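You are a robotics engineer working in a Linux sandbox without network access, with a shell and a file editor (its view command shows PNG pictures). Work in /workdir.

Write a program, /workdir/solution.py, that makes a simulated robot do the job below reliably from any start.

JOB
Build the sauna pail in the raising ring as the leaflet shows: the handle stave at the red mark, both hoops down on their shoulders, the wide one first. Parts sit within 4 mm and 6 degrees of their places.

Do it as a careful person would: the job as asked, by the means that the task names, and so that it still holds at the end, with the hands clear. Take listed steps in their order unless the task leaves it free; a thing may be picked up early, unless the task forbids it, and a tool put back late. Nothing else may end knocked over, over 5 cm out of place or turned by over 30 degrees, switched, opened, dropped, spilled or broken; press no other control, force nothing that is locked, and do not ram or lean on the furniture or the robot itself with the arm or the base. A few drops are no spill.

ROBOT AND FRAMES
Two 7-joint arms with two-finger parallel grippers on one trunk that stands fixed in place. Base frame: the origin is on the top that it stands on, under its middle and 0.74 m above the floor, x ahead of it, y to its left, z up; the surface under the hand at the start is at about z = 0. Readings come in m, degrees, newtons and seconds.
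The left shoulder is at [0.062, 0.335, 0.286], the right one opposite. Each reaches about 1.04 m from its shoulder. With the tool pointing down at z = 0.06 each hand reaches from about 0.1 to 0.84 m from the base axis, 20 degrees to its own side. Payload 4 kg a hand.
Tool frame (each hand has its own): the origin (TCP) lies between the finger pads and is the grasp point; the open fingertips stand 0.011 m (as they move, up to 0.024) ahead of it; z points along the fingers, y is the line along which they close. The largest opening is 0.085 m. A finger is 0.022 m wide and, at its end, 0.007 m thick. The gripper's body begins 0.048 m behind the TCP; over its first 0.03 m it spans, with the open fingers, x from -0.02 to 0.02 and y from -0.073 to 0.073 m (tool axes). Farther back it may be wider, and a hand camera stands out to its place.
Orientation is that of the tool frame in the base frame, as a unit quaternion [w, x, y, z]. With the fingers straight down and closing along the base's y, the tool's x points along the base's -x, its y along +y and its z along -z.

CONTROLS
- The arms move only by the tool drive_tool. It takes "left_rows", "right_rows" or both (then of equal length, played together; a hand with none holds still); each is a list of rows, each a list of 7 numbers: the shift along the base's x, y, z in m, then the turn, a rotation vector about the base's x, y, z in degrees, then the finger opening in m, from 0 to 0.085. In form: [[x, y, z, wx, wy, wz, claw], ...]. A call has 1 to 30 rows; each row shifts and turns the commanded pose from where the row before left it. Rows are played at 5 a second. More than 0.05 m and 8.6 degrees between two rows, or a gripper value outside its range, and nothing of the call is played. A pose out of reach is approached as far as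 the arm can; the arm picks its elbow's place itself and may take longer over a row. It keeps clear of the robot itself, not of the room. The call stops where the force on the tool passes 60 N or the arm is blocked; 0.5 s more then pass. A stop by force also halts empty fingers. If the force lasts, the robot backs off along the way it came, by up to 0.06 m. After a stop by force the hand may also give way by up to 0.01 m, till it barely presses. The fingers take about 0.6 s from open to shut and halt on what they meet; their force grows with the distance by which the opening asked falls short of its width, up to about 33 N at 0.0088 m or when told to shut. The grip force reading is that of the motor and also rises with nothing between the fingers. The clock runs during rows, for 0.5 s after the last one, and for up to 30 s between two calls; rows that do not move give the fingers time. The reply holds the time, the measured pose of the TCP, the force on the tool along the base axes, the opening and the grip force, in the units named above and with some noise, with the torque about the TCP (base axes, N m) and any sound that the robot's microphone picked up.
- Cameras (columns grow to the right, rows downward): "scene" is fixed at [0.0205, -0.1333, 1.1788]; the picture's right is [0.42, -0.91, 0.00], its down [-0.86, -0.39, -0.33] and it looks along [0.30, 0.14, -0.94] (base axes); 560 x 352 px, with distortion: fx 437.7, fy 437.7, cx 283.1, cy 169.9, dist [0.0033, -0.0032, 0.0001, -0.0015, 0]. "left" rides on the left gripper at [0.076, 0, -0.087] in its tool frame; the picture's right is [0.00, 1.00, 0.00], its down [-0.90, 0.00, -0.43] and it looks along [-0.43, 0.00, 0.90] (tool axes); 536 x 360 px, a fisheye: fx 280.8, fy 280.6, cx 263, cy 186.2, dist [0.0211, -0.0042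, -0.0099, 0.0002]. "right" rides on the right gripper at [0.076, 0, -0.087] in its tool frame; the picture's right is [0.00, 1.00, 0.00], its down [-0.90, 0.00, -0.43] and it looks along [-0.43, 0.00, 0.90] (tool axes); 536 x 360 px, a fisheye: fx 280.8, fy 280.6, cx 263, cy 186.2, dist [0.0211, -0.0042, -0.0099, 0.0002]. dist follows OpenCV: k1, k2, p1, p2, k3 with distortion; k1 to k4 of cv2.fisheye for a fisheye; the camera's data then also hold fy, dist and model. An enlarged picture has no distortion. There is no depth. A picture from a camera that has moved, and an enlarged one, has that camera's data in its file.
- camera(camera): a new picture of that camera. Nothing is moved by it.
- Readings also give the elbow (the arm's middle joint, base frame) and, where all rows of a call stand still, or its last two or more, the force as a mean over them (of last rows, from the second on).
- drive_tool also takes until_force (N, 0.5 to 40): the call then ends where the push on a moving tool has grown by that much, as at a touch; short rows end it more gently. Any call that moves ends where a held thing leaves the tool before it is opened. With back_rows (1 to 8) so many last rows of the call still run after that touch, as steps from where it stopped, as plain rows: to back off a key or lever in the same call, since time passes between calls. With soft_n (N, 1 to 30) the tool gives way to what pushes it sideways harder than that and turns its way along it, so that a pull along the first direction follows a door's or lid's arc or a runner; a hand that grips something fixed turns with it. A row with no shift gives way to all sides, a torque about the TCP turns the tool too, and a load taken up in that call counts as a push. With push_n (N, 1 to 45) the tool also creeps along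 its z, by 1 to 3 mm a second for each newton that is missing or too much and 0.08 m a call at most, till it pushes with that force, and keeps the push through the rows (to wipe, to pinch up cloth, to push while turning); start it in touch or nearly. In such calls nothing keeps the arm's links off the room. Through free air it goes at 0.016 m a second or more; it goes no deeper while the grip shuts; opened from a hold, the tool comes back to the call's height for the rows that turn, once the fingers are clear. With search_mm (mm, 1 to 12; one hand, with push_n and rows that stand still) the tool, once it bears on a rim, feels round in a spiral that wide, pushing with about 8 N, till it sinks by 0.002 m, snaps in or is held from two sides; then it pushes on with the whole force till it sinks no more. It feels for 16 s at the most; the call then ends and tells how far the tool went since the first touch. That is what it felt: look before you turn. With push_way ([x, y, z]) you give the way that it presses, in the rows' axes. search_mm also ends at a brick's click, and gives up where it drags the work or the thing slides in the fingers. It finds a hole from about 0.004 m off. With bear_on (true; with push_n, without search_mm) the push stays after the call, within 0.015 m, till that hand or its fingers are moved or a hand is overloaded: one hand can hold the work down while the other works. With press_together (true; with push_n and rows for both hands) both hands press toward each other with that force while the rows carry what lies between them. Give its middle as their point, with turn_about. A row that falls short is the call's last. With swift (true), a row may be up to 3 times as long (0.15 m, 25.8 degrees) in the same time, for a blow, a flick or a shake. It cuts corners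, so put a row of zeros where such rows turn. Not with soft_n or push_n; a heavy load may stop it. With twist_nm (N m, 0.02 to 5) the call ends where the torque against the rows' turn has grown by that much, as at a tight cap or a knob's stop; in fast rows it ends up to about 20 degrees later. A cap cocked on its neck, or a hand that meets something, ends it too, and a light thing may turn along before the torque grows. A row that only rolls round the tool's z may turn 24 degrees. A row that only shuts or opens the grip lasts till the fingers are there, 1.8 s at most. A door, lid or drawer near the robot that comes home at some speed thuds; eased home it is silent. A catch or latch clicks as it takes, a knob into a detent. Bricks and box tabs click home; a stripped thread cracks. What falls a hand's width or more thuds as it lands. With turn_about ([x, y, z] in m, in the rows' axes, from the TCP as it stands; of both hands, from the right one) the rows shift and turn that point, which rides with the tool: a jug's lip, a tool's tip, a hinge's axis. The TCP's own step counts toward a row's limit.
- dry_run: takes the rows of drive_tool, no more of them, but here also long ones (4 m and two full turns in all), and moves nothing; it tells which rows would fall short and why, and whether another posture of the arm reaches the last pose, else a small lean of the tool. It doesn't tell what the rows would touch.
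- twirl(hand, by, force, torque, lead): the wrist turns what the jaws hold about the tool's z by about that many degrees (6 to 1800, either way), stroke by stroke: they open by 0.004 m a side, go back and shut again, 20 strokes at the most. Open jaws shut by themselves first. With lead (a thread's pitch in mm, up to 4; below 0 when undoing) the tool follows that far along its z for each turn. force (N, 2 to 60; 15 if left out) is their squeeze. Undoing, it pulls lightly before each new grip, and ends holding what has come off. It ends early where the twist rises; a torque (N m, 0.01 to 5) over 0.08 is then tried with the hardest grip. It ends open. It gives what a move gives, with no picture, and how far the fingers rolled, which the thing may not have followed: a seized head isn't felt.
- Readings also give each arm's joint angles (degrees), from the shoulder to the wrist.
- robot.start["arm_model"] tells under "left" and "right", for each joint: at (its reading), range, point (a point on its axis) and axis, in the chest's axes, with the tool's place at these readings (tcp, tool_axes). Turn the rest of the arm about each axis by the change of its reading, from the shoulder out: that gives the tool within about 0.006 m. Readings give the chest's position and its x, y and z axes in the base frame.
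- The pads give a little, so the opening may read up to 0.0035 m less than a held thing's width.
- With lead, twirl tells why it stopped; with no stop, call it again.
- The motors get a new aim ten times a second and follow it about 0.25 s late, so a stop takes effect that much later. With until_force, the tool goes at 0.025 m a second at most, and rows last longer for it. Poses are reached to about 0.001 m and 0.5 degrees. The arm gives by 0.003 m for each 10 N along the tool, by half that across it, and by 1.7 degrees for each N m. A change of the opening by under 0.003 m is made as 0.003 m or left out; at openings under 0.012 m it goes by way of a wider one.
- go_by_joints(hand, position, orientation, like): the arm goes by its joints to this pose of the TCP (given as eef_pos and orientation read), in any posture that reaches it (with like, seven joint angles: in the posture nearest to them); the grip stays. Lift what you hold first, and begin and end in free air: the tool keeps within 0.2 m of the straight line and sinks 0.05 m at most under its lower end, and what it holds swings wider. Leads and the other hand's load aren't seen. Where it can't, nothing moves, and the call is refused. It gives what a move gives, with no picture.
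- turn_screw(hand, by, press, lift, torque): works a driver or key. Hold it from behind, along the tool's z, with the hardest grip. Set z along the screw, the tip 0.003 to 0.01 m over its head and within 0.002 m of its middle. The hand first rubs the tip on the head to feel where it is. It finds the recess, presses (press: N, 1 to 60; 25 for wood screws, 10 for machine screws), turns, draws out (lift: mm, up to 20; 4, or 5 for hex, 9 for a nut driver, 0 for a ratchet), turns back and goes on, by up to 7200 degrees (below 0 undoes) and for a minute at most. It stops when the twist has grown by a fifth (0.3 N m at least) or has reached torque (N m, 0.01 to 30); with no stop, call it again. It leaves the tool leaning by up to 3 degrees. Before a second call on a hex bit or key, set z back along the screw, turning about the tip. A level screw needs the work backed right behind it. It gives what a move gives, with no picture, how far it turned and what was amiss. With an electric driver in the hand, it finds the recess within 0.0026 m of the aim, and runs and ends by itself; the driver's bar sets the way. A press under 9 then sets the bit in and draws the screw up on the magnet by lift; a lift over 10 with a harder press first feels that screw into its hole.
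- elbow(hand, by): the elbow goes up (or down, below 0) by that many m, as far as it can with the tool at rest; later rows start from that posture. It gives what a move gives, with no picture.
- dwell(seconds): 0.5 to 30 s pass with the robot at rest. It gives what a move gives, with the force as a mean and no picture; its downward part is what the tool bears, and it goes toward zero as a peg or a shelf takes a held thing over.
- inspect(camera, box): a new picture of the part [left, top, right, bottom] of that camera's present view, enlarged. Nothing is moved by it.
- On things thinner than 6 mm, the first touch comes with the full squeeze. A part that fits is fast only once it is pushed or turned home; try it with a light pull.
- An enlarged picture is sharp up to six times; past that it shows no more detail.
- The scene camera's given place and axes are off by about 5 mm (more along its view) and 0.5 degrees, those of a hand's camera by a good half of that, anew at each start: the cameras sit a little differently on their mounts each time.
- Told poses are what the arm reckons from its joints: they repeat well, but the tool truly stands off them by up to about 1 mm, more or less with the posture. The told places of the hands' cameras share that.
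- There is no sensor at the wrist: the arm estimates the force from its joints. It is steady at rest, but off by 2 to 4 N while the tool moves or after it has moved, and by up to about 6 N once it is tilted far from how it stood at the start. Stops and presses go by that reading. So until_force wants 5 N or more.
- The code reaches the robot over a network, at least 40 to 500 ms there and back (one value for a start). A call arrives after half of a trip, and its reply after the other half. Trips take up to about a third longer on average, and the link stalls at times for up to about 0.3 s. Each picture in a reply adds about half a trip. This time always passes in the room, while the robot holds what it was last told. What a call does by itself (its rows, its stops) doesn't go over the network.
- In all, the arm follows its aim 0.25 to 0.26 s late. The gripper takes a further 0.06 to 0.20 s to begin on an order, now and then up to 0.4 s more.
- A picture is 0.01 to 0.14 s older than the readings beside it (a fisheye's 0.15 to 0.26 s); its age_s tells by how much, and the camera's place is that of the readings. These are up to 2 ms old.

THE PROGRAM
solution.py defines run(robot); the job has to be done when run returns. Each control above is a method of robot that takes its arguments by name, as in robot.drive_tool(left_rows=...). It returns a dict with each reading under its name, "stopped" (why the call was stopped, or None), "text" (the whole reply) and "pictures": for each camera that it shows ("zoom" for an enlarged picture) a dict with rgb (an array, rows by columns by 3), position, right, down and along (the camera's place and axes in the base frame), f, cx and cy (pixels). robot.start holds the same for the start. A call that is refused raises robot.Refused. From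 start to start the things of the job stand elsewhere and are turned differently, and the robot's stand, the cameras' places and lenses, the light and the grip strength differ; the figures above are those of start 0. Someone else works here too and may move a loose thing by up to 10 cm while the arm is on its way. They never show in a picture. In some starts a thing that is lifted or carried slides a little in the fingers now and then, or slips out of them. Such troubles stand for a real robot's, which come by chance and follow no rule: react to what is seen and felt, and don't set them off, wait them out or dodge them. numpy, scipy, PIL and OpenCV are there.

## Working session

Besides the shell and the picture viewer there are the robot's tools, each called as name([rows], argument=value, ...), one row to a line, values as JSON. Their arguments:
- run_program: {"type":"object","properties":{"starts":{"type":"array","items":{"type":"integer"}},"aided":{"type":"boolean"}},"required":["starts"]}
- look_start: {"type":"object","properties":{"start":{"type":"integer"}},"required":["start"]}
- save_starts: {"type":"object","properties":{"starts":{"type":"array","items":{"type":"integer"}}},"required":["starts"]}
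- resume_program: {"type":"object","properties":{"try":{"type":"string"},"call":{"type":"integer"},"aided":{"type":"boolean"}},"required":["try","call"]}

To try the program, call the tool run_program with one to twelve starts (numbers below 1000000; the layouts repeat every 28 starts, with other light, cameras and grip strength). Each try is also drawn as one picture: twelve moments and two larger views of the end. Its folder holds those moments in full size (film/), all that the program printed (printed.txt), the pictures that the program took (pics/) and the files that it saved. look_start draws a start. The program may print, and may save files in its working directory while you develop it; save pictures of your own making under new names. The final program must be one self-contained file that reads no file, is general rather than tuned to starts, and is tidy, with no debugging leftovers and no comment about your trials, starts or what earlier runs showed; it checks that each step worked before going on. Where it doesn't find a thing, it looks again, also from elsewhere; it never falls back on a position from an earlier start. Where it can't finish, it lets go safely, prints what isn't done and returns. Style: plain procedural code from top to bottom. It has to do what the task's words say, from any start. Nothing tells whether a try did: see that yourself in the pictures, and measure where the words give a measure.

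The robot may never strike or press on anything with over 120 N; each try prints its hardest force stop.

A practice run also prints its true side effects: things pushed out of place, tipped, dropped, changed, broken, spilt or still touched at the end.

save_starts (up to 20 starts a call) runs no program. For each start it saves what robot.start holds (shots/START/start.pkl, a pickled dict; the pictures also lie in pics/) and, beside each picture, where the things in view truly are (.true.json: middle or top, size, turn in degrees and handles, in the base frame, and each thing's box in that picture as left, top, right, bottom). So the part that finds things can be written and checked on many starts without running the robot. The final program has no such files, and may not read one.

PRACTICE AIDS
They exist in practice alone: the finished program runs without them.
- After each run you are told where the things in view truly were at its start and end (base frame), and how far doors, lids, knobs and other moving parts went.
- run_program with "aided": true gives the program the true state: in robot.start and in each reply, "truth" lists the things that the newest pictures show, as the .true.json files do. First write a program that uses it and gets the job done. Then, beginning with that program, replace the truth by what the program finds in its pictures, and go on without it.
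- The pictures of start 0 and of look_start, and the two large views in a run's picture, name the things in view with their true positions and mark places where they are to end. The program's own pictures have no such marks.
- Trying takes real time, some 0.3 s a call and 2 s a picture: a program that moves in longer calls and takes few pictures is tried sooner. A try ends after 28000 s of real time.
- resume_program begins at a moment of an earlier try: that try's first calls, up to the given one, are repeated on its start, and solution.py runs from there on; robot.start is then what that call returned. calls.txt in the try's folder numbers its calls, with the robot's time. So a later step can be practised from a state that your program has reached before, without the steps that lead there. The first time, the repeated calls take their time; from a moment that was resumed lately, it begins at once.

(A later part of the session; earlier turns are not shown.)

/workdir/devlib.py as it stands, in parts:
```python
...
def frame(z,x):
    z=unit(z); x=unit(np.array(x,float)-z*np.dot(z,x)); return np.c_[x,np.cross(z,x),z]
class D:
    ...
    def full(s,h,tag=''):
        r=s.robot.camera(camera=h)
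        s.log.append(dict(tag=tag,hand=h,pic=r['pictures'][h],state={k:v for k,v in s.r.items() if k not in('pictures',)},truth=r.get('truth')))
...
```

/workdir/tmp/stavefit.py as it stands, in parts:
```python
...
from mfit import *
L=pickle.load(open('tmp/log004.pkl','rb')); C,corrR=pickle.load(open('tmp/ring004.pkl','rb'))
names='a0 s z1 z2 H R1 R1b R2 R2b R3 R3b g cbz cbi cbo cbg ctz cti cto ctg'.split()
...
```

View /workdir/tmp/a.png

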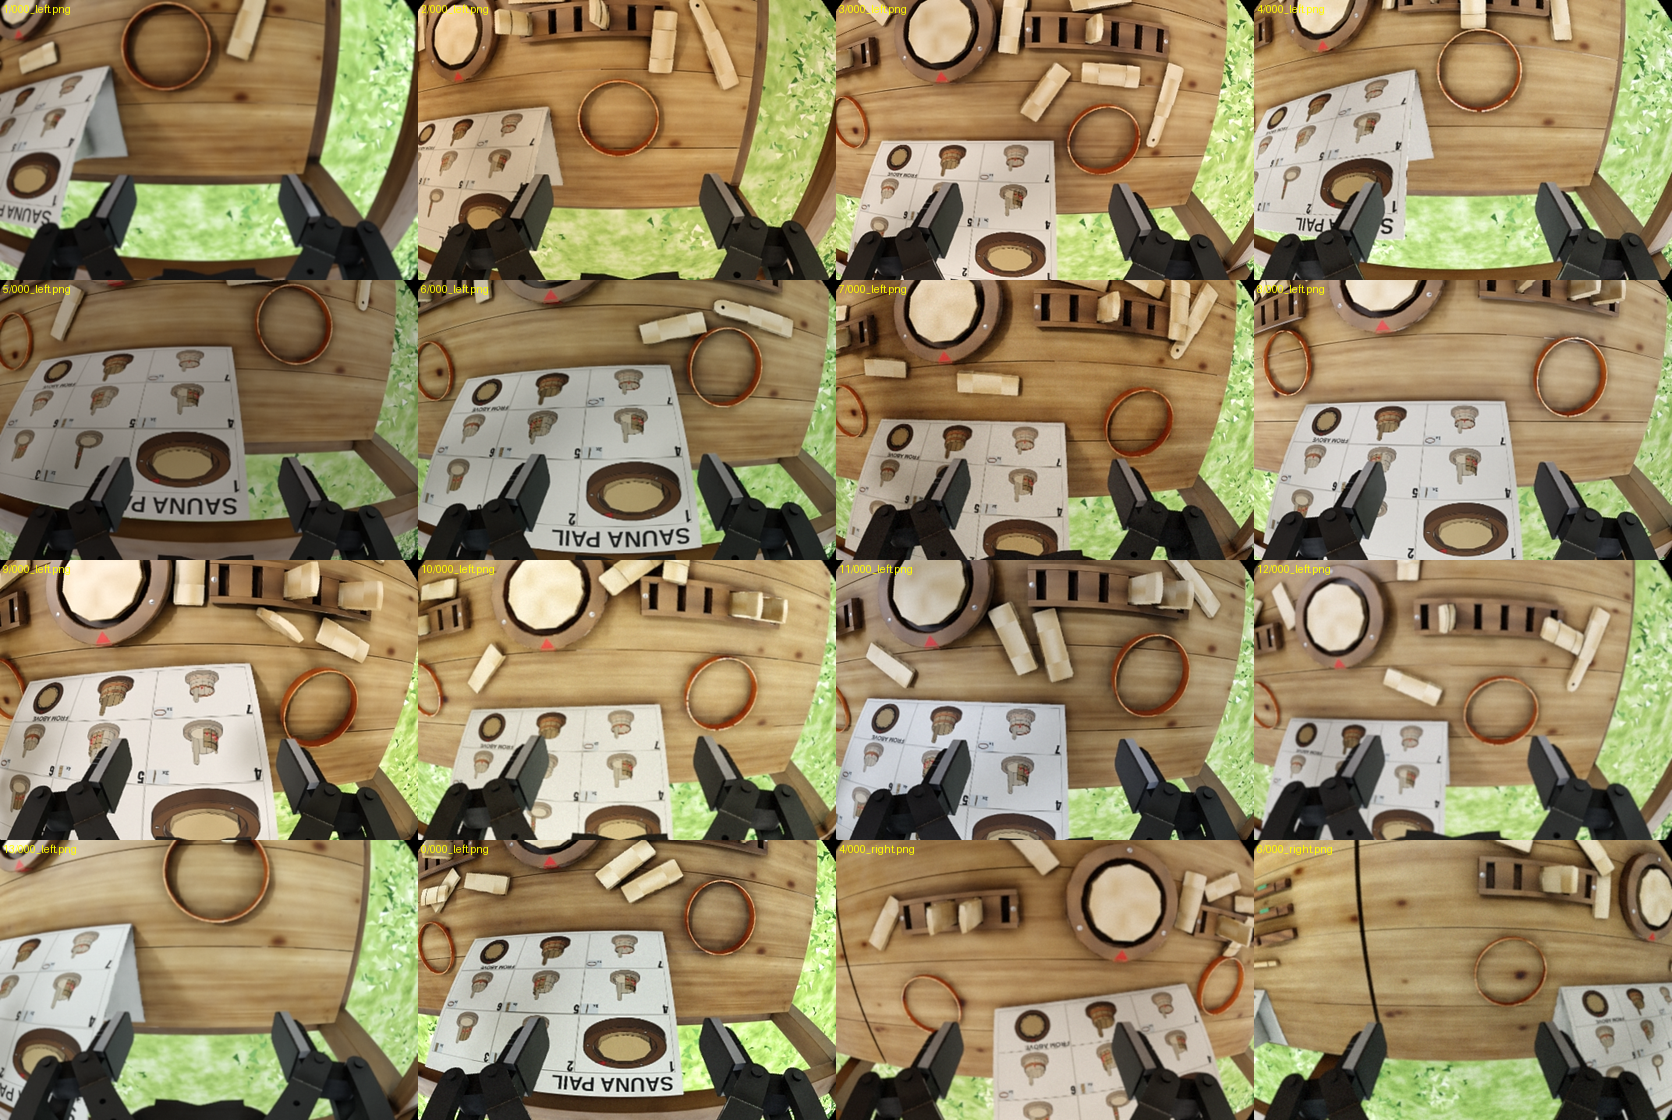

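```bash
cd /workdir; mkdir -p src; cat > src/00_head.py <<'EOF'
"""Builds the sauna pail in the raising ring.

The hand cameras find the ring, the staves and the hoops. A standing stave is taken by its top;
a lying one is lifted by its edges and passed to the other hand. The staves go into the groove
one after another, starting with the handle stave at the red mark; then the hoops are put on.
All lengths are in metres, and poses are 4 x 4 matrices in the base frame.
"""
import time
from types import SimpleNamespace

import cv2
import numpy as np
from scipy import ndimage
from scipy.optimize import least_squares
from scipy.spatial import ConvexHull
from scipy.spatial.transform import Rotation

HANDS = ("left", "right")
OTHER = {"left": "right", "right": "left"}
OPEN = 0.085

STAVES = 11
SECTOR = 360.0 / STAVES
LEAN = 4.0                  # of a stave's inner face towards the pail's axis, degrees
HALF_LENGTH = 0.0575        # from a stave's origin to its foot
STAVE_RADIUS = 0.0668       # from the pail's axis to a stave's origin
GROOVE_FLOOR = 0.008
RING_TOP = 0.032
RING_OUTER = 0.101
RAIL_TOP = 0.28

S = SimpleNamespace()       # the robot's latest readings and what is known of the table


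class Setback(Exception):
    """A step did not work out."""


# ---------------------------------------------------------------- poses

def unit(v):
    v = np.asarray(v, float)
    return v / np.maximum(np.linalg.norm(v, axis=-1, keepdims=True), 1e-12)


def pose(rotation, position):
    rotation, position = np.asarray(rotation, float), np.asarray(position, float)
    T = np.zeros(np.broadcast_shapes(rotation.shape[:-2], position.shape[:-1]) + (4, 4))
    T[..., :3, :3], T[..., :3, 3], T[..., 3, 3] = rotation, position, 1.0
    return T


def shift(x=0.0, y=0.0, z=0.0):
    return pose(np.eye(3), np.stack(np.broadcast_arrays(x, y, z), -1))


def turn(axis, degrees):
    """The turn about the axis "x", "y" or "z"; degrees may be an array."""
    angle = np.radians(degrees)
    i, j = {"x": (1, 2), "y": (2, 0), "z": (0, 1)}[axis]
    T = np.tile(np.eye(4), np.shape(angle) + (1, 1))
    T[..., i, i] = T[..., j, j] = np.cos(angle)
    T[..., j, i], T[..., i, j] = np.sin(angle), -np.sin(angle)
    return T


def nudge(six):
    """The pose for a shift and a rotation vector in radians."""
    return pose(Rotation.from_rotvec(six[..., 3:]).as_matrix(), six[..., :3])


def inverse(T):
    back = np.swapaxes(T[..., :3, :3], -1, -2)
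    return pose(back, -(back @ T[..., :3, 3:])[..., 0])


def placed(T, points):
    return np.asarray(points) @ np.swapaxes(T[..., :3, :3], -1, -2) + (
        T[..., None, :3, 3] if np.ndim(points) > 1 else T[..., :3, 3])


def facing(z, x, position):
    """The pose with this z axis and its x axis as near to x as can be."""
    z = unit(z)
    y = unit(np.cross(z, x))
    return pose(np.stack([np.cross(y, z), y, z], -1), position)


def difference(start, goal):
    """Shift and rotation vector (radians) from one pose to another, along the base's axes."""
    spin = goal[..., :3, :3] @ np.swapaxes(start[..., :3, :3], -1, -2)
    return np.concatenate([goal[..., :3, 3] - start[..., :3, 3],
                           Rotation.from_matrix(spin).as_rotvec()], -1)


def apart(a, b):
    """Distance and angle in degrees between two poses."""
    d = difference(a, b)
    return np.linalg.norm(d[..., :3], axis=-1), np.degrees(np.linalg.norm(d[..., 3:], axis=-1))


EOF
cat > src/10_arms.py <<'EOF'
# ---------------------------------------------------------------- the arms' kinematics

def arm_model(hand):
    """The arm's joints and tool as they stand with all readings at zero."""
    told = S.robot.start["arm_model"][hand]
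    points = np.array(told["point"] + [told["tcp"]]) + S.robot.start["chest position"]
    axes = np.array(told["axis"] + told["tool_axes"])
    for j, angle in enumerate(np.radians(told["at"])):
        back = Rotation.from_rotvec(-angle * unit(axes[j]))
        points[j + 1:] = back.apply(points[j + 1:] - points[j]) + points[j]
        axes[j + 1:] = back.apply(axes[j + 1:])
    axes = np.round(axes)
    return SimpleNamespace(points=points[:7], axes=axes[:7], signs=axes[:7].sum(1),
                           tool=pose(axes[7:].T, points[7]), limits=np.array(told["range"]))


def links(hand, joints):
    """For postures (n, 7): how each link is displaced from the zero posture (n, 7, 4, 4)."""
    arm = S.arms[hand]
    frames, T = [], np.eye(4)
    for j in range(7):
        step = turn("zy"[j % 2], arm.signs[j] * joints[:, j])
        step[:, :3, 3] = arm.points[j] - step[:, :3, :3] @ arm.points[j]
        T = T @ step
        frames.append(T)
    return np.stack(frames, 1)


def tool_poses(hand, joints):
    return links(hand, joints)[:, 6] @ S.arms[hand].tool


def joint_room(hand, joints):
    """Degrees from the nearest joint limit."""
    limits = S.arms[hand].limits
    return np.minimum(joints - limits[:, 0], limits[:, 1] - joints).min(-1)


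def settle(hand, joints, goals):
    """The postures nearest to these that reach the goals, and whether they do."""
    arm = S.arms[hand]
    for _ in range(7):
        frames = links(hand, joints)
        tool = frames[:, 6] @ arm.tool
        error = difference(tool, goals) * [1, 1, 1, 0.3, 0.3, 0.3]
        axes = (frames[..., :3, :3] @ arm.axes[..., None])[..., 0]
        points = (frames[..., :3, :3] @ arm.points[..., None])[..., 0] + frames[..., :3, 3]
        rates = np.concatenate([np.cross(axes, tool[:, None, :3, 3] - points), 0.3 * axes], -1)
        normal = np.swapaxes(rates, 1, 2) @ rates + 1e-4 * np.eye(6)
        step = (rates @ np.linalg.solve(normal, error[..., None]))[..., 0]
        joints = joints + np.clip(np.degrees(step), -20, 20)
    return joints, np.linalg.norm(error, axis=1) < 0.0005


def euler_pair(R):
    """Both z-y-z angle sets of rotations, in degrees, along a new last but one axis."""
    first = np.degrees(np.stack([np.arctan2(R[..., 1, 2], R[..., 0, 2]),
                                 np.arccos(np.clip(R[..., 2, 2], -1, 1)),
                                 np.arctan2(R[..., 2, 1], -R[..., 2, 0])], -1))
    second = (first * [1, -1, 1] + [360, 180, 360]) % 360 - 180
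    return np.stack([first, second], -2)


def postures(hand, goals):
    """Rough postures for tool poses (n, 4, 4): the goal's index, the joints and a strain."""
    arm = S.arms[hand]
    shoulder = np.r_[arm.points[0, :2], arm.points[1, 2]]
    upper, fore = arm.points[3, 2] - arm.points[1, 2], arm.points[5, 2] - arm.points[3, 2]
    line = goals[:, :3, 3] - (arm.tool[2, 3] - arm.points[5, 2]) * goals[:, :3, 2] - shoulder
    span = np.linalg.norm(line, axis=1)
    bend = np.degrees(np.arccos(np.clip((span**2 - upper**2 - fore**2) / (2 * upper * fore), -1, 1)))
    index = np.flatnonzero((bend > 14) & (bend < arm.limits[3, 1] - 2))
    swivel = np.arange(-180.0, 180.0, 15.0)
    index, swivel = np.repeat(index, len(swivel)), np.tile(swivel, len(index))
    lift = np.degrees(np.arccos((upper**2 + span[index]**2 - fore**2) / (2 * upper * span[index])))
    upper_arm = facing(line[index], [0, 0, -1], [0, 0, 0]) @ turn("z", swivel) @ turn("y", -lift)
    keep = upper_arm[:, 2, 2] > -0.1
    index, upper_arm = index[keep], upper_arm[keep]
    wrist = inverse(upper_arm @ turn("y", bend[index])) @ goals[index] @ inverse(arm.tool)
    joints = np.zeros((len(index), 2, 2, 7))
    joints[..., :3] = euler_pair(upper_arm)[:, :, None]
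    joints[..., 3] = bend[index, None, None]
    joints[..., 4:] = euler_pair(wrist)[:, None]
    joints, index = joints.reshape(-1, 7) * arm.signs, np.repeat(index, 4)
    room = joint_room(hand, joints)
    strain = (1.5 * (1 - np.repeat(upper_arm[:, 2, 2], 4)) + np.maximum(0, 22 - room) / 12
              + np.maximum(0, 15 - np.abs(joints[:, 5])) / 15 + 0.4 * (joints[:, 1] < 0))
    return index[room > 2], joints[room > 2], strain[room > 2]


def effort(start, joints):
    return np.linalg.norm((joints - start) * [1.3, 1.3, 1, 1, 0.7, 0.7, 0.5], axis=-1) / 150


EOF
cat > src/20_collide.py <<'EOF'
# ---------------------------------------------------------------- clearances
# The robot is a set of balls (x, y, z, radius), the room a set of boxes (pose, half sizes).

def finger_reach(opening):
    """How far the fingertips stand ahead of the TCP."""
    return 0.024 - 0.0572 + np.sqrt(0.0572**2 - (opening / 2 - 0.0056)**2)


def hand_balls(opening):
    """The gripper with its camera, in the tool frame."""
    y, tip = opening / 2, finger_reach(opening)
    finger = [(x, y + 0.0035, tip - back, 0.0036) for x in (-0.0075, 0, 0.0075) for back in (0.0036, 0.01)]
    finger += [(x, y + 0.007, tip - back, 0.007) for x in (-0.0045, 0.0045) for back in (0.014, 0.024, 0.034)]
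    finger += [(0, y + 0.022, tip - 0.052, 0.014), (0, y / 2 + 0.043, tip / 2 - 0.066, 0.015),
               (0, 0.056, -0.083, 0.016), (0, y / 2 + 0.014, tip / 2 - 0.072, 0.02),
               (0, 0.03, -0.095, 0.022), (0.06, 0.025, -0.166, 0.029)]
    body = [(0, 0, -0.115, 0.04), (0, 0, -0.15, 0.042), (-0.04, 0, -0.099, 0.021),
            (-0.04, 0, -0.119, 0.021), (0.083, 0, -0.103, 0.025), (0.053, 0, -0.113, 0.013)]
    return np.vstack([finger, np.array(finger) * [1, -1, 1, 1], body])


def arm_balls(hand, frames):
    """The arm from its foot to its wrist (n, 21, 4)."""
    arm = S.arms[hand]
    height = arm.points[:, 2]
    parts = [(0, 0.04, 0.056), (0, 0.12, 0.052), (0, 0.2, 0.052), (1, height[1], 0.062)]
    parts += [(1, height[1] + z, 0.052) for z in (0.07, 0.13, 0.19)]
    parts += [(2, height[1] + z, 0.052) for z in (0.25, 0.305, 0.36)] + [(2, height[3], 0.062)]
    parts += [(3, height[3] + z, 0.05) for z in (0.06, 0.11, 0.16)]
    parts += [(4, height[3] + z, 0.044) for z in (0.21, 0.26)] + [(4, height[5], 0.052)]
    parts += [(5, height[5] + z, 0.043) for z in (0.04, 0.075, 0.105, 0.135)]
    link, z, radius = np.array(parts).T
    points = np.c_[np.tile(arm.points[0, :2], (len(z), 1)), z, np.ones(len(z))]
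    centres = (frames[:, link.astype(int)] @ points[..., None])[..., 0]
    centres[..., 3] = radius
    return centres


def mast_balls():
    up = np.arange(0.03, 1.0, 0.04)
    rod = np.c_[-0.2 * np.maximum(up - 0.11, 0), 0 * up, up, np.where(up < 0.12, 0.05, 0.03)]
    return np.vstack([rod, [(0.06, 0, 0.11, 0.035), (-0.13, 0, 0.92, 0.1)]])


def moved_balls(T, balls):
    centres = placed(T, balls[:, :3])
    return np.concatenate([centres, np.broadcast_to(balls[:, 3:], centres.shape[:-1] + (1,))], -1)


def box_gap(balls, boxes):
    """The least distance of each set of balls (n, m, 4) from the boxes."""
    gap = np.full(len(balls), 1.0)
    centres = balls[..., :3].reshape(-1, 3)
    low, high = centres.min(0) - 0.11, centres.max(0) + 0.11
    for T, half in boxes:
        extent = np.abs(T[:3, :3]) @ half
        if np.all(T[:3, 3] + extent > low) and np.all(T[:3, 3] - extent < high):
            out = np.abs((centres - T[:3, 3]) @ T[:3, :3]) - half
            deepest = np.maximum(np.maximum(out[:, 0], out[:, 1]), out[:, 2])
            np.maximum(out, 0, out=out)
            distance = np.sqrt(np.einsum("ij,ij->i", out, out)) + np.minimum(deepest, 0)
            gap = np.minimum(gap, (distance.reshape(len(balls), -1) - balls[..., 3]).min(1))
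    return gap


def ball_gap(a, b):
    """The least distance between sets of balls (n, m, 4) and (n or none, k, 4)."""
    squared = ((a[..., :3]**2).sum(-1)[..., None] + (b[..., :3]**2).sum(-1)[..., None, :]
               - 2 * a[..., :3] @ np.swapaxes(b[..., :3], -1, -2))
    return (np.sqrt(np.maximum(squared, 0)) - a[..., 3:] - b[..., None, :, 3]).min((-1, -2))


def whole_arm(hand, joints, tool_balls):
    """Balls of the arm and of the tool for postures (n, 7)."""
    frames = links(hand, joints)
    return arm_balls(hand, frames), moved_balls(frames[:, 6] @ S.arms[hand].tool, tool_balls)


def standing_arm(hand):
    return np.concatenate(whole_arm(hand, S.joints[hand][None], carried_balls(hand)), 1)[0]


def arm_gap(hand, joints, tool_balls, boxes, other, tool_margin=0.0):
    """Clearance of postures from the boxes, the table, the mast, the arm itself and other balls.

    The tool counts as tool_margin farther from the boxes and the table than it is."""
    arm, tool = whole_arm(hand, joints, tool_balls)
    moving = np.concatenate([arm[:, 4:], tool], 1)
    return np.min([box_gap(arm[:, 4:], boxes), (arm[:, 4:, 2] - arm[:, 4:, 3]).min(1),
                   box_gap(tool, boxes) + tool_margin, (tool[..., 2] - tool[..., 3]).min(1) + tool_margin,
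                   ball_gap(moving, np.vstack([mast_balls(), other])),
                   ball_gap(moving[:, 12:], arm[:, :8])], 0)


EOF
cat > src/30_move.py <<'EOF'
# ---------------------------------------------------------------- moving

def note(reply):
    """Keeps the readings of a reply."""
    for hand in HANDS:
        w, x, y, z = reply[hand + "_orientation"]
        S.tool[hand] = pose(Rotation.from_quat([x, y, z, w]).as_matrix(), reply[hand + "_eef_pos"])
        S.joints[hand] = np.array(reply[hand + "_joint angles"], float)
        S.width[hand] = reply[hand + "_grip_width"]
        S.force[hand] = np.array(reply[hand + "_contact_force"])
        if reply["stopped"] or hand not in S.aim:
            S.aim[hand] = S.tool[hand]
    return reply["stopped"]


def drive(hand, goal, step=0.02, **options):
    """Moves the tool along a straight line; returns why it was stopped, if it was."""
    way = difference(S.aim[hand], goal)
    way[3:] = np.degrees(way[3:])
    count = int(max(np.linalg.norm(way[:3]) / step, np.linalg.norm(way[3:]) / (250 * step))) + 1
    S.aim[hand] = goal
    for done in range(0, count, 30):
        rows = [(way / count).tolist() + [S.claw[hand]]] * min(30, count - done)
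        stopped = note(S.robot.drive_tool(**{hand + "_rows": rows}, **options))
        if stopped:
            return stopped
    return None


def set_fingers(hand, opening):
    S.claw[hand] = float(opening)
    note(S.robot.drive_tool(**{hand + "_rows": [[0.0] * 6 + [S.claw[hand]]] * 2}))


def joint_path(hand, goal):
    """Postures from the present one to the goal, with free straight lines between them."""
    start, balls = S.joints[hand], carried_balls(hand)
    boxes, other = obstacles(), standing_arm(OTHER[hand])
    ends = arm_gap(hand, np.array([start, goal]), balls, boxes, other)

    def free(a, b):
        line = np.linspace(a, b, int(np.abs(b - a).max() / 2.5) + 3)
        wanted = np.minimum(0.025, np.minimum(ends[0] - 0.003 + 0.15 * effort(start, line),
                                              ends[1] - 0.003 + 0.15 * effort(goal, line)))
        return all((arm_gap(hand, line[i::4], balls, boxes, other) > wanted[i::4]).all()
                   for i in range(min(4, len(line))))

    if free(start, goal):
        return [goal]
    limits = S.arms[hand].limits
    routes = [[start]], [[goal]]
    for attempt in range(250):
        side = attempt % 2
        base = start + S.random.random() * (goal - start) + S.random.normal(0, 12 + attempt / 5, 7)
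        via = np.clip(base, limits[:, 0] + 6, limits[:, 1] - 6)
        near, far = (min(routes[k], key=lambda route: effort(route[-1], via)) for k in (side, 1 - side))
        if free(near[-1], via):
            routes[side].append(near + [via])
            if free(via, far[-1]):
                path = (near + [via] + far[::-1])[::1 - 2 * side]
                short = [path[0]]
                while len(path) > 1:
                    reach = next(k for k in range(len(path) - 1, 0, -1) if k == 1 or free(path[0], path[k]))
                    path = path[reach:]
                    short.append(path[0])
                return short[1:]
    raise Setback(f"no free way for the {hand} arm")


def swing(hand, goal):
    """Goes straight to a posture, in pieces over which the tool keeps near a straight line."""
    line = tool_poses(hand, np.linspace(S.joints[hand], goal, 13))
    track = line[:, :3, 3]
    stray = np.linalg.norm(track - np.linspace(track[0], track[-1], 13), axis=1).max()
    if stray > 0.12 or track[:, 2].min() < min(track[0, 2], track[-1, 2]) - 0.03:
        swing(hand, (S.joints[hand] + goal) / 2)
        swing(hand, goal)
        return
    x, y, z, w = Rotation.from_matrix(line[-1, :3, :3]).as_quat().tolist()
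    try:
        reply = S.robot.go_by_joints(hand=hand, position=track[-1].tolist(),
                                     orientation=[w, x, y, z], like=goal.tolist())
    except S.robot.Refused as refusal:
        raise Setback(f"the {hand} arm's move was refused: {refusal}")
    S.aim[hand] = line[-1]
    stopped = note(reply)
    if stopped:
        raise Setback(f"the {hand} arm was stopped: {stopped}")


def travel(hand, goal):
    if np.abs(goal - S.joints[hand]).max() > 1.0:
        for posture in joint_path(hand, goal):
            swing(hand, posture)


def choose(hand, sequences, costs, balls, boxes, other, tool_margin=0.0, start=None):
    """Picks from sequences of tool poses (n, k, 4, 4) a cheap one that the arm can follow freely.

    Returns its index, its postures (k, 7) and its whole cost, or None."""
    if not len(sequences):
        return None
    index, joints, strain = postures(hand, sequences[:, -1])
    total = np.asarray(costs)[index] + strain + effort(S.joints[hand] if start is None else start, joints)
    order = np.argsort(total)[:1500]
    for first in range(0, len(order), 100):
        batch = order[first:first + 100]
        posture, good, track = joints[batch], np.ones(len(batch), bool), []
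        for k in reversed(range(sequences.shape[1])):
            posture, reached = settle(hand, posture, sequences[index[batch], k])
            good &= reached & (joint_room(hand, posture) > 3)
            if good.any():
                good[good] = arm_gap(hand, posture[good], balls, boxes, other, tool_margin) > 0.015
            track.insert(0, posture)
        if good.any():
            best = np.argmax(good)
            return index[batch[best]], np.array(track)[:, best], total[batch[best]]
    return None


EOF
cat > tmp/t_kin.py <<'EOF'
import pickle,time
exec(open('src/00_head.py').read()+open('src/10_arms.py').read()+open('src/20_collide.py').read()+open('src/30_move.py').read())
S.robot=SimpleNamespace(start=pickle.load(open('shots/0/start.pkl','rb')))
S.arms={h:arm_model(h) for h in HANDS}; S.tool={};S.joints={};S.width={};S.force={};S.aim={}
note(S.robot.start)
for h in HANDS:
    T=tool_poses(h,S.joints[h][None]); print(apart(T[0],S.tool[h]))
    t=time.time(); i,q,s=postures(h,np.repeat(T,1,0)); print(len(q),time.time()-t,apart(tool_poses(h,q),T)[0].max(),apart(tool_poses(h,q),T)[1].max())
    k=np.argsort(s)[:4]; print(q[k].round(0),s[k].round(2))
    q2,ok=settle(h,q,T); print(ok.mean(),np.abs(q2-q).max())
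    t=time.time(); print(arm_gap(h,q2,hand_balls(0.085),[(shift(0.6,0,0.1),np.array([.1,.2,.1]))]*30,mast_balls()).round(3)[:10],time.time()-t)
L=pickle.load(open('tmp/log004.pkl','rb'))
for l in L[::3]:
    note(l['state']); print([np.round(difference(tool_poses(h,S.joints[h][None])[0],S.tool[h])*1000,1) for h in HANDS])
EOF
python3 tmp/t_kin.py
```

```text
(np.float64(0.0006859029397210219), np.float64(0.024594682288393198))
29 0.0005679130554199219 0.024273618161674237 9.273308950328713e-14
[[ 28.  33.   0.  53.  -0.  94. 152.]
 [ 18.  34. -22.  53.  12.  95. 144.]
 [ 10.  37. -43.  53.  25.  97. 137.]
 [ 47.  37.  43.  53. 155. -97. -13.]] [0.24 0.26 0.5  0.51]
1.0 2.707072042538954
[0.251 0.251 0.256 0.256 0.26  0.26  0.262 0.262 0.259 0.259] 0.002536773681640625
(np.float64(0.0007304671619839849), np.float64(0.057064683648451055))
38 0.00040721893310546875 0.023163161023262976 1.169879189395263e-13
[[ -39.   23.  -69.   83.   21.   89.  151.]
 [  56.   31.   85.   83.  149.  -94.   26.]
 [ -43.   31.  -85.   83. -149.  -94.  -39.]
 [ -43.   31.  -85.   83.   31.   94.  141.]] [0.12 0.22 0.22 0.22]
1.0 3.87765976443319
[0.15  0.15  0.159 0.159 0.165 0.165 0.173 0.173 0.177 0.177] 0.0025315284729003906
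[array([ 0.4,  0.3,  0.4,  0.7, -0.9, -1. ]), array([-0. , -0.6,  0. , -1.1, -0.5,  0.5])]
[array([-0.1,  0. , -0.2,  0.8,  0.8, -1.2]), array([-0.1, -0.3,  0.2,  0.1,  0.7, -0.5])]
[array([ 0.5, -0.4,  0.4, -1. , -2.8, -0.8]), array([ 0.5, -0.5,  0. , -2.6, -0.6, -1.1])]
[array([ 0.4,  0.1,  0.4,  0.7, -2.9, -1. ]), array([-0.4,  0.6,  0.2,  1. ,  1.9,  0.6])]
[array([ 0.5,  0.1,  0.4,  0.7, -0.9, -1. ]), array([-0.5, -0.2,  0.4,  0.8,  1.2, -0.6])]
[array([ 0.3,  0.1, -0.2,  1.3,  0.3,  1.4]), array([-0. , -0. ,  0.2,  0.2, -0.9,  0.2])]
[array([ 0.2,  0.3,  0.2, -1.6,  1.7,  1.1]), array([ 0.1, -0.1,  0.4,  0.8, -0.3,  0.1])]
[array([ 0.2,  0.1, -0.3,  0.1,  1.6,  1.4]), array([ 0.1,  0.2,  0.6, -0.7,  0. ,  0.3])]
```

```bash
cd /workdir; cat > src/40_pictures.py <<'EOF'
# ---------------------------------------------------------------- pictures

def camera_pose(raw):
    return facing(raw["along"], raw["right"], raw["position"])


def project(pic, points):
    """Pixel columns and rows of points in the base frame."""
    seen = (points - pic.eye[:3, 3]) @ pic.eye[:3, :3]
    return seen[..., :2] / np.maximum(seen[..., 2:], 1e-3) * pic.f + pic.centre


def sample(image, pixels):
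    """The image's values at pixels (..., 2), zero outside of it."""
    flat = pixels.reshape(-1, 2).astype(np.float32)
    padded = np.vstack([flat, np.zeros((-len(flat) % 512, 2), np.float32)]).reshape(-1, 512, 2)
    values = cv2.remap(image, padded, None, cv2.INTER_LINEAR).reshape((-1,) + image.shape[2:])
    return values[:len(flat)].reshape(pixels.shape[:-1] + image.shape[2:])


def in_view(pic, points):
    """Whether points lie inside of the picture and are not behind the robot."""
    pixels = np.clip(project(pic, points), 0, np.array(pic.robot.shape[::-1]) - 1).astype(int)
    return pic.robot[pixels[..., 1], pixels[..., 0]] > np.linalg.norm(points - pic.eye[:3, 3], axis=-1)


def develop(hand, raw, balls):
    """A picture with its camera, its colours levelled, and how far off the robot is in each pixel."""
    rgb = cv2.GaussianBlur(raw["rgb"].astype(np.float32), (0, 0), 0.8)
    told = camera_pose(raw)
    pic = SimpleNamespace(hand=hand, told=told, eye=told @ S.mount_error[hand], f=raw["f"],
                          centre=np.array([raw["cx"], raw["cy"]]), rgb=rgb / np.percentile(rgb, 80),
                          robot=np.full(rgb.shape[:2], 9.0, np.float32))
    seen = placed(inverse(pic.eye), balls[:, :3])
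    for k in np.argsort(-np.linalg.norm(seen, axis=1)):
        radius, distance = 1.1 * balls[k, 3] + 0.001, np.linalg.norm(seen[k])
        if seen[k, 2] > 1.2 * radius:
            angles = np.arange(0.0, 360.0, 30.0)
            rim = placed(facing(seen[k], [1, 0, 0], seen[k]) @ turn("z", angles), [1.03 * radius, 0, 0])
            outline = project(pic, placed(pic.eye, rim))
            cv2.fillConvexPoly(pic.robot, np.clip(outline, -9000, 9000).astype(np.int32), float(distance))
    pic.robot[:4] = pic.robot[-4:] = pic.robot[:, :4] = pic.robot[:, -4:] = 0.0
    return pic


def snap(hand, target, radius):
    """An enlarged picture of what lies within a radius of the target."""
    whole = S.robot.start["pictures"][hand]
    seen = placed(inverse(S.tool[hand] @ S.mount[hand]), target)
    off_axis = np.arctan2(np.linalg.norm(seen[:2]), seen[2])
    middle = np.array([whole["cx"], whole["cy"]]) + whole["f"] * off_axis * unit(seen[:2])
    size = np.array(whole["rgb"].shape[1::-1])
    half = min(whole["f"] * np.arctan(radius / np.linalg.norm(seen)), size[1] / 2)
    middle = np.clip(middle, half, size - half)
    time.sleep(0.3)
    reply = S.robot.inspect(camera=hand, box=np.r_[middle - half, middle + half].astype(int).tolist())
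    balls = [mast_balls()]
    for side in HANDS:
        balls += [part[0] for part in whole_arm(side, S.joints[side][None], hand_balls(S.width[side]))]
    return develop(hand, reply["pictures"]["zoom"], np.vstack(balls))


def viewpoints(hand, target, directions, distance):
    """Tool poses (n, 12, 4, 4) that show the target clear of the fingers, from each direction."""
    directions = unit(directions)
    eyes = facing(-directions, [1, 0.01, 0], target + directions * np.reshape(distance, (-1, 1)))
    return eyes[:, None] @ turn("z", np.arange(0.0, 360.0, 30.0)) @ turn("x", -8) @ inverse(S.mount[hand])


def upward(tilt, heading):
    """Directions that lean from the vertical by tilt towards heading, in degrees."""
    tilt, heading = np.broadcast_arrays(tilt, heading)
    return (turn("z", heading.ravel()) @ turn("y", tilt.ravel()))[:, :3, 2]


def look(hand, target, directions, distance, radius, costs=0.0):
    """Moves a camera to see the target from the cheapest of the directions; None if it cannot."""
    poses = viewpoints(hand, target, directions, distance)
    costs = np.broadcast_to(np.reshape(costs, (-1, 1)), poses.shape[:2])
    best = choose(hand, poses.reshape(-1, 1, 4, 4), costs.ravel(), carried_balls(hand), obstacles(),
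                  standing_arm(OTHER[hand]), -0.01)
    if best is None:
        return None
    travel(hand, best[1][0])
    return snap(hand, target, radius)


def plan_view(pic, height, low, high, cell):
    """The picture as laid onto a level plane (x by y by colour), and where it shows that plane."""
    x, y = np.meshgrid(np.arange(low[0], high[0], cell), np.arange(low[1], high[1], cell), indexing="ij")
    points = np.stack([x, y, np.full_like(x, height)], -1)
    return sample(pic.rgb, project(pic, points)), in_view(pic, points)


def find_edges(pic, points, tangents, outward, mix, reach):
    """Seeks, across each point's edge and within reach of it, the steepest fall in colour.

    Where a point's mix of colour channels is all zero, any change of colour counts.
    Returns the pixels found, the edges' normals in the picture and the edges' strengths."""
    pixels = project(pic, points)
    along = unit(project(pic, points + 1e-4 * tangents) - pixels)
    normal = along[:, ::-1] * [1, -1]
    normal *= np.where(((project(pic, points + 1e-4 * outward) - pixels) * normal).sum(1) < 0, -1, 1)[:, None]
    span = max(1.5, reach * pic.f / np.linalg.norm(points.mean(0) - pic.eye[:3, 3]))
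    steps = np.arange(-np.ceil(span) - 1.5, np.ceil(span) + 1.6, 0.5)
    line = pixels[:, None] + steps[:, None] * normal[:, None]
    colours = sum(sample(pic.rgb, line + k * along[:, None]) for k in (-1.5, 0, 1.5)) / 3
    fall, steps = colours[:, :-4] - colours[:, 4:], steps[2:-2]
    strength = np.where(mix.any(1)[:, None], (fall * mix[:, None]).sum(-1), np.sqrt((fall**2).mean(-1)))
    peak = (strength[:, 1:-1] >= strength[:, :-2]) & (strength[:, 1:-1] > strength[:, 2:])
    merit = peak * np.sqrt(np.maximum(strength[:, 1:-1], 0)) * np.exp(-0.5 * (steps[1:-1] / span)**2)
    rows, k = np.arange(len(points)), merit.argmax(1) + 1
    before, at, after = strength[rows, k - 1], strength[rows, k], strength[rows, k + 1]
    offset = steps[k] + 0.25 * np.clip((after - before) / np.maximum(2 * at - before - after, 1e-6), -1, 1)
    return pixels + offset[:, None] * normal, normal, at * (merit.max(1) > 0) * in_view(pic, points)


def misfit(pic, points, found):
    """How far, in metres, the points lie off the edges that were found for them."""
    pixels, normal, _ = found
    distance = np.linalg.norm(points - pic.eye[:3, 3], axis=-1)
    return ((project(pic, points) - pixels) * normal).sum(-1) * distance / pic.f


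def behind(eye, points, boxes):
    """Whether boxes hide the points from the eye."""
    hidden = np.zeros(len(points), bool)
    for T, half in boxes:
        origin = (eye - T[:3, 3]) @ T[:3, :3]
        ray = (points - eye) @ T[:3, :3] + 1e-12
        enter, leave = (-np.sign(ray) * half - origin) / ray, (np.sign(ray) * half - origin) / ray
        hidden |= (enter.max(1) < np.minimum(leave.min(1), 0.995)) & (leave.min(1) > 0)
    return hidden


def polygon_edges(corners, spacing, mix):
    """Points, tangents, outward directions and colour mix along a level anticlockwise polygon."""
    rows = []
    for a, b in zip(corners, np.roll(corners, -1, 0)):
        count = int(np.linalg.norm(b - a) / spacing) + 1
        tangent = unit(b - a)
        rows += [[a + (b - a) * (k + 0.5) / count, tangent, np.cross(tangent, [0, 0, 1]), mix]
                 for k in range(count)]
    return np.array(rows, float)


def circle(radius, z, count, start=0.0):
    return placed(turn("z", start + np.arange(count) * 360.0 / count), [radius, 0, z])


EOF
cat > src/50_ring.py <<'EOF'
# ---------------------------------------------------------------- the raising ring

def ring_edges():
    """The bottom's rim, the groove's outer rim, the screws and the red mark, which lies along x."""
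    grey = np.ones(3) / 3
    parts = [polygon_edges(circle(0.0634 / np.cos(np.pi / STAVES), 0.031, STAVES, SECTOR / 2), 0.004, grey),
             polygon_edges(circle(0.077, 0.031, 60), 0.01, -grey),
             polygon_edges(np.array([(0.0805, 0, 0.0323), (0.0984, -0.013, 0.0323), (0.0984, 0.013, 0.0323)]),
                           0.003, [0.7, -0.7, 0])]
    parts += [polygon_edges(circle(0.0037, 0, 10) + screw, 0.01, [0, 0.5, 0.5])
              for screw in circle(0.091, RING_TOP, 3, 60)]
    return np.vstack(parts)


def spot_ring(pic):
    """The ring's rough pose: a pale disc within a dark groove, with a red mark beside it."""
    low, cell = np.array([0.0, -0.6]), 0.002
    plan, shown = plan_view(pic, RING_TOP, low, [0.7, 0.6], cell)
    radius = np.hypot(*np.mgrid[-50:51, -50:51]) * cell
    zones = [(radius > a) & (radius < b) for a, b in ((0.045, 0.06), (0.066, 0.075), (0.081, 0.098))]
    blue = np.log(plan[..., 2] + 0.05)
    disc, groove, rim = (cv2.filter2D(blue, -1, zone / zone.sum()) for zone in zones)
    covered = cv2.filter2D(shown.astype(np.float32), -1, zones[2] / zones[2].sum()) > 0.9
    score = np.minimum(disc - rim, 2 * (rim - groove)) * covered
    centre = low + cell * np.array(np.unravel_index(score.argmax(), score.shape))
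    colours = sample(pic.rgb, project(pic, circle(0.092, RING_TOP, 360) + np.r_[centre, 0])) + 0.05
    red = ndimage.uniform_filter1d(np.log(colours[:, 0] / colours[:, 1]), 9, mode="wrap")
    if score.max() < 0.3 or red.max() - np.median(red) < 0.25:
        return None
    return shift(*centre) @ turn("z", float(red.argmax()))


def ring_matches(pic, ring, reach, hiders=()):
    edges = ring_edges()
    edges = edges[~behind(pic.eye[:3, 3], placed(ring, edges[:, 0]), hiders)]
    spin = ring[:3, :3].T
    return edges[:, 0], find_edges(pic, placed(ring, edges[:, 0]), edges[:, 1] @ spin, edges[:, 2] @ spin,
                                   edges[:, 3], reach)


def calibrate(pics):
    """Fits the ring's pose and how each camera sits on its mount to pictures of the ring."""
    rough = S.ring
    spread = np.r_[0.01, 0.01, 0.1, np.tile([0.003] * 3 + [0.005] * 3, 2), [0.0004] * (3 * len(pics))]

    def misfits(values, matches):
        S.ring = shift(values[0], values[1]) @ rough @ turn("z", np.degrees(values[2]))
        S.mount_error = {"left": nudge(values[3:9]), "right": nudge(values[9:15])}
        parts = [values / spread * 0.002]
        for pic, slack in zip(pics, values[15:].reshape(-1, 3)):
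            pic.eye = shift(*slack) @ pic.told @ S.mount_error[pic.hand]
        for pic, (points, found) in zip(pics, matches):
            parts.append(misfit(pic, placed(S.ring, points), found) * np.clip(found[2] / 0.08, 0, 1))
        return np.concatenate(parts)

    values = np.zeros(len(spread))
    for reach in (0.007, 0.005, 0.003, 0.0015, 0.001):
        matches = [ring_matches(pic, S.ring, reach) for pic in pics]
        scale = np.r_[np.full(len(values), 1.0), np.full(sum(len(m[0]) for m in matches), reach / 4)]
        values = least_squares(lambda v: softened(misfits(v, matches), scale), values,
                               x_scale=spread, max_nfev=8).x
        left = misfits(values, matches)[len(values):]
    return np.median(np.abs(left[left != 0]))


def softened(errors, scale):
    """Errors whose squares grow but slowly beyond the scale."""
    return np.sign(errors) * scale * np.sqrt(np.log1p((errors / scale)**2))


def find_ring():
    """Finds the ring, and with its help how the hand cameras truly sit."""
    for hand, x, y in (("right", 0.28, -0.02), ("left", 0.28, 0.15), ("right", 0.33, -0.2), ("left", 0.4, 0.0)):
        park(OTHER[hand])
        pic = look(hand, np.array([x, y, 0.0]), upward([0, 15, 15, 15, 15], [0, 0, 90, 180, 270]), 0.56, 0.36)
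        S.ring = None if pic is None else spot_ring(pic)
        if S.ring is not None:
            break
    else:
        raise Setback("the raising ring is not to be seen")
    pics, centre = [], placed(S.ring, [0, 0, RING_TOP])
    for hand in (hand, OTHER[hand]):
        park(OTHER[hand])
        side = 90 if hand == "left" else -90
        for tilt, heading, distance, roll in ((5, 0, 0.4, 0), (25, side, 0.46, 3), (25, 180, 0.46, 6), (20, 0, 0.44, 9)):
            poses = viewpoints(hand, centre, upward([[tilt], [tilt / 2]], [heading, heading - 40, heading + 40]), distance)
            costs = np.arange(6)[:, None] * 0.3 + 0.8 * np.abs((np.arange(12) - roll + 6) % 12 - 6)
            best = choose(hand, poses.reshape(-1, 1, 4, 4), costs.ravel(), carried_balls(hand), obstacles(),
                          standing_arm(OTHER[hand]))
            if best is not None:
                travel(hand, best[1][0])
                pics.append(snap(hand, centre, 0.115))
    if calibrate(pics) > 0.0005:
        raise Setback("the raising ring does not look as it should")


EOF
cat > tmp/drv_collect.py <<'EOF'
import pickle
def carried_balls(hand): return hand_balls(S.claw[hand])
def obstacles():
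    if S.leaflet is None: return [(shift(0.5,0,0.0),np.array([1.0,1.5,RAIL_TOP-0.01]))]
    return [(shift(0.5,0,0.0),np.array([1.0,1.5,0.125])),S.leaflet,(S.ring@shift(0,0.7,0),np.array([1,0.16,RAIL_TOP])),(S.ring@shift(0.6,0,0),np.array([0.17,1,RAIL_TOP]))]
def park(hand):
    side=1 if hand=='left' else -1
    poses=shift(0.36,0.5*side,0.45)@turn('z',np.arange(0,360,30.))@turn('y',180)
    b=choose(hand,poses[:,None],np.zeros(12),carried_balls(hand),obstacles(),standing_arm(OTHER[hand]))
    travel(hand,b[1][0])
def begin(robot):
    S.robot=robot; S.arms={h:arm_model(h) for h in HANDS}; S.tool={};S.joints={};S.width={};S.force={};S.aim={}
    S.claw={h:OPEN for h in HANDS}; S.random=np.random.default_rng(0); S.leaflet=None
    note(robot.start)
    S.mount={};S.mount_error={h:np.eye(4) for h in HANDS}
    for h in HANDS:
        m=robot.start['arm_model'][h]
        S.mount[h]=inverse(pose(np.array(m['tool_axes']).T,robot.start[h+'_eef_pos']))@camera_pose(robot.start['pictures'][h])
LOG=[];TAG=['ring']
_develop=develop
def develop(hand,raw,balls):
    LOG.append(dict(tag=TAG[0],hand=hand,raw=raw,balls=balls,tool=dict(S.tool),joints=dict(S.joints))); return _develop(hand,raw,balls)
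_swing=swing
def swing(hand,goal):
    t=time.time(); a=S.joints[hand]; _swing(hand,goal)
    print('swing',hand,'max',np.abs(goal-a).max().round(0),'err',np.abs(goal-S.joints[hand]).max().round(1),np.round(apart(S.aim[hand],S.tool[hand]),4))
def run(robot):
    begin(robot); t0=time.time()
    print(S.mount)
    try:
        find_ring()
        print('ring',S.ring[:3,3],np.degrees(np.arctan2(S.ring[1,0],S.ring[0,0])),{h:difference(np.eye(4),S.mount_error[h]).round(4) for h in HANDS},time.time()-t0)
        truth=robot.start['truth']
        lf=[t for t in truth if t['name']=='leaflet'][0]
        S.leaflet=(shift(*lf['centre'])@turn('z',lf['yaw']),np.array(lf['size'])/2)
        for hand in HANDS:
            side=1 if hand=='left' else -1
            park(OTHER[hand]); TAG[0]='survey'
            for hd in (0,120,240):
                look(hand,placed(S.ring,[0,0.3*side,0]),upward([[22],[12]],[hd,hd-25,hd+25]),0.62,0.36,np.arange(6)*0.5)
            for k,t in enumerate(truth):
                if 'leaflet' not in t['name'] and (t['centre'][1]-S.ring[1,3])*side>0 and (t['tilt']>0 or k%2):
                    TAG[0]='close%d'%k; c=np.array(t['centre'])
                    hds=np.arange(0,360,30.)
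                    p=look(hand,c,upward([[8],[20],[30]],hds),0.3,0.115,np.repeat([0,0.5,1],12))
                    if p is None: print('no view',t); continue
                    d=upward([[15],[25],[35]],hds); ang=np.degrees(np.arccos(d@unit(p.eye[:3,3]-c)))
                    look(hand,c,d,0.3,0.115,np.abs(ang-32)/6)
    except Setback as e: print('SETBACK',e)
    print('time',time.time()-t0,len(LOG))
    pickle.dump(dict(log=LOG,truth=robot.start['truth'],start={k:v for k,v in robot.start.items()}),open('data.pkl','wb'))
EOF
cat src/0*.py src/[1-5]*.py tmp/drv_collect.py > solution.py
```

```text
(no output)
```

run_program(starts=[0], aided=true)

```text
start 0: the program ran to its end; ended at 0 s after 0 calls; force stops 0; side effects: none; picture: runs/005_start0/film.png
truly, at the start (base frame, m): handle stave middle [0.209, 0.355, 0.005], turned 124.0 degrees; pail stave middle [0.335, 0.296, 0.066], turned 90.0 degrees; pail stave middle [0.335, 0.25, 0.066], turned 90.0 degrees; pail stave middle [0.335, 0.204, 0.066], turned 90.0 degrees; pail stave middle [0.453, 0.126, 0.007], turned 80.0 degrees; pail stave middle [0.42, 0.076, 0.007], turned -11.0 degrees; pail stave middle [0.43, -0.219, 0.007], turned 34.0 degrees; pail stave middle [0.335, -0.301, 0.066], turned -90.0 degrees; pail stave middle [0.423, -0.349, 0.007], turned -12.0 degrees; pail stave middle [0.427, -0.383, 0.019], turned -143.0 degrees; pail stave middle [0.38, -0.502, 0.007], turned -66.0 degrees; wide hoop middle [0.516, 0.27, 0.011], turned 8.0 degrees; narrow hoop middle [0.563, -0.423, 0.007], turned 91.0 degrees; leaflet middle [0.649, -0.06, 0.133], turned -90.0 degrees
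truly, at the end (base frame, m): handle stave middle [0.209, 0.355, 0.005], turned 124.0 degrees; pail stave middle [0.335, 0.296, 0.066], turned 90.0 degrees; pail stave middle [0.335, 0.25, 0.066], turned 90.0 degrees; pail stave middle [0.335, 0.204, 0.066], turned 90.0 degrees; pail stave middle [0.453, 0.126, 0.007], turned 80.0 degrees; pail stave middle [0.42, 0.076, 0.007], turned -11.0 degrees; pail stave middle [0.43, -0.219, 0.007], turned 34.0 degrees; pail stave middle [0.335, -0.301, 0.066], turned -90.0 degrees; pail stave middle [0.423, -0.349, 0.007], turned -12.0 degrees; pail stave middle [0.427, -0.383, 0.019], turned -143.0 degrees; pail stave middle [0.38, -0.502, 0.007], turned -66.0 degrees; wide hoop middle [0.516, 0.27, 0.011], turned 8.0 degrees; narrow hoop middle [0.563, -0.423, 0.007], turned 91.0 degrees; leaflet middle [0.649, -0.06, 0.133], turned -90.0 degrees
{'left': array([[-3.14932087e-04, -9.02422074e-01, -4.30853747e-01,
         7.64692100e-02],
       [ 9.99999968e-01, -4.42882353e-04,  1.95924336e-04,
        -5.77600000e-05],
       [-3.67543951e-04, -4.30853631e-01,  9.02422193e-01,
        -8.64389200e-02],
       [ 0.00000000e+00,  0.00000000e+00,  0.00000000e+00,
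         1.00000000e+00]]), 'right': array([[-3.70449253e-04, -9.02398208e-01, -4.30903721e-01,
         7.64308000e-02],
       [ 9.99999938e-01, -4.03983649e-04, -1.36808033e-05,
        -1.53000000e-05],
       [-1.61572519e-04, -4.30903683e-01,  9.02398266e-01,
        -8.65612000e-02],
       [ 0.00000000e+00,  0.00000000e+00,  0.00000000e+00,
         1.00000000e+00]])}
SETBACK no free way for the left arm
time 0.34557437896728516 0
```

```bash
cd /workdir; python3 - <<'EOF'
s=open('src/30_move.py').read()
s=s.replace("np.array([start, goal]), balls, boxes, other)","np.array([start, goal]), balls, boxes, other, -0.01)")
s=s.replace("wanted = np.minimum(0.025, np.minimum","wanted = np.minimum(0.012, np.minimum")
s=s.replace("line[i::4], balls, boxes, other)","line[i::4], balls, boxes, other, -0.01)")
open('src/30_move.py','w').write(s)
EOF
sed -i 's/^    print(S.mount)$//' tmp/drv_collect.py
cat src/0*.py src/[1-5]*.py tmp/drv_collect.py > solution.py
```

```text
(no output)
```

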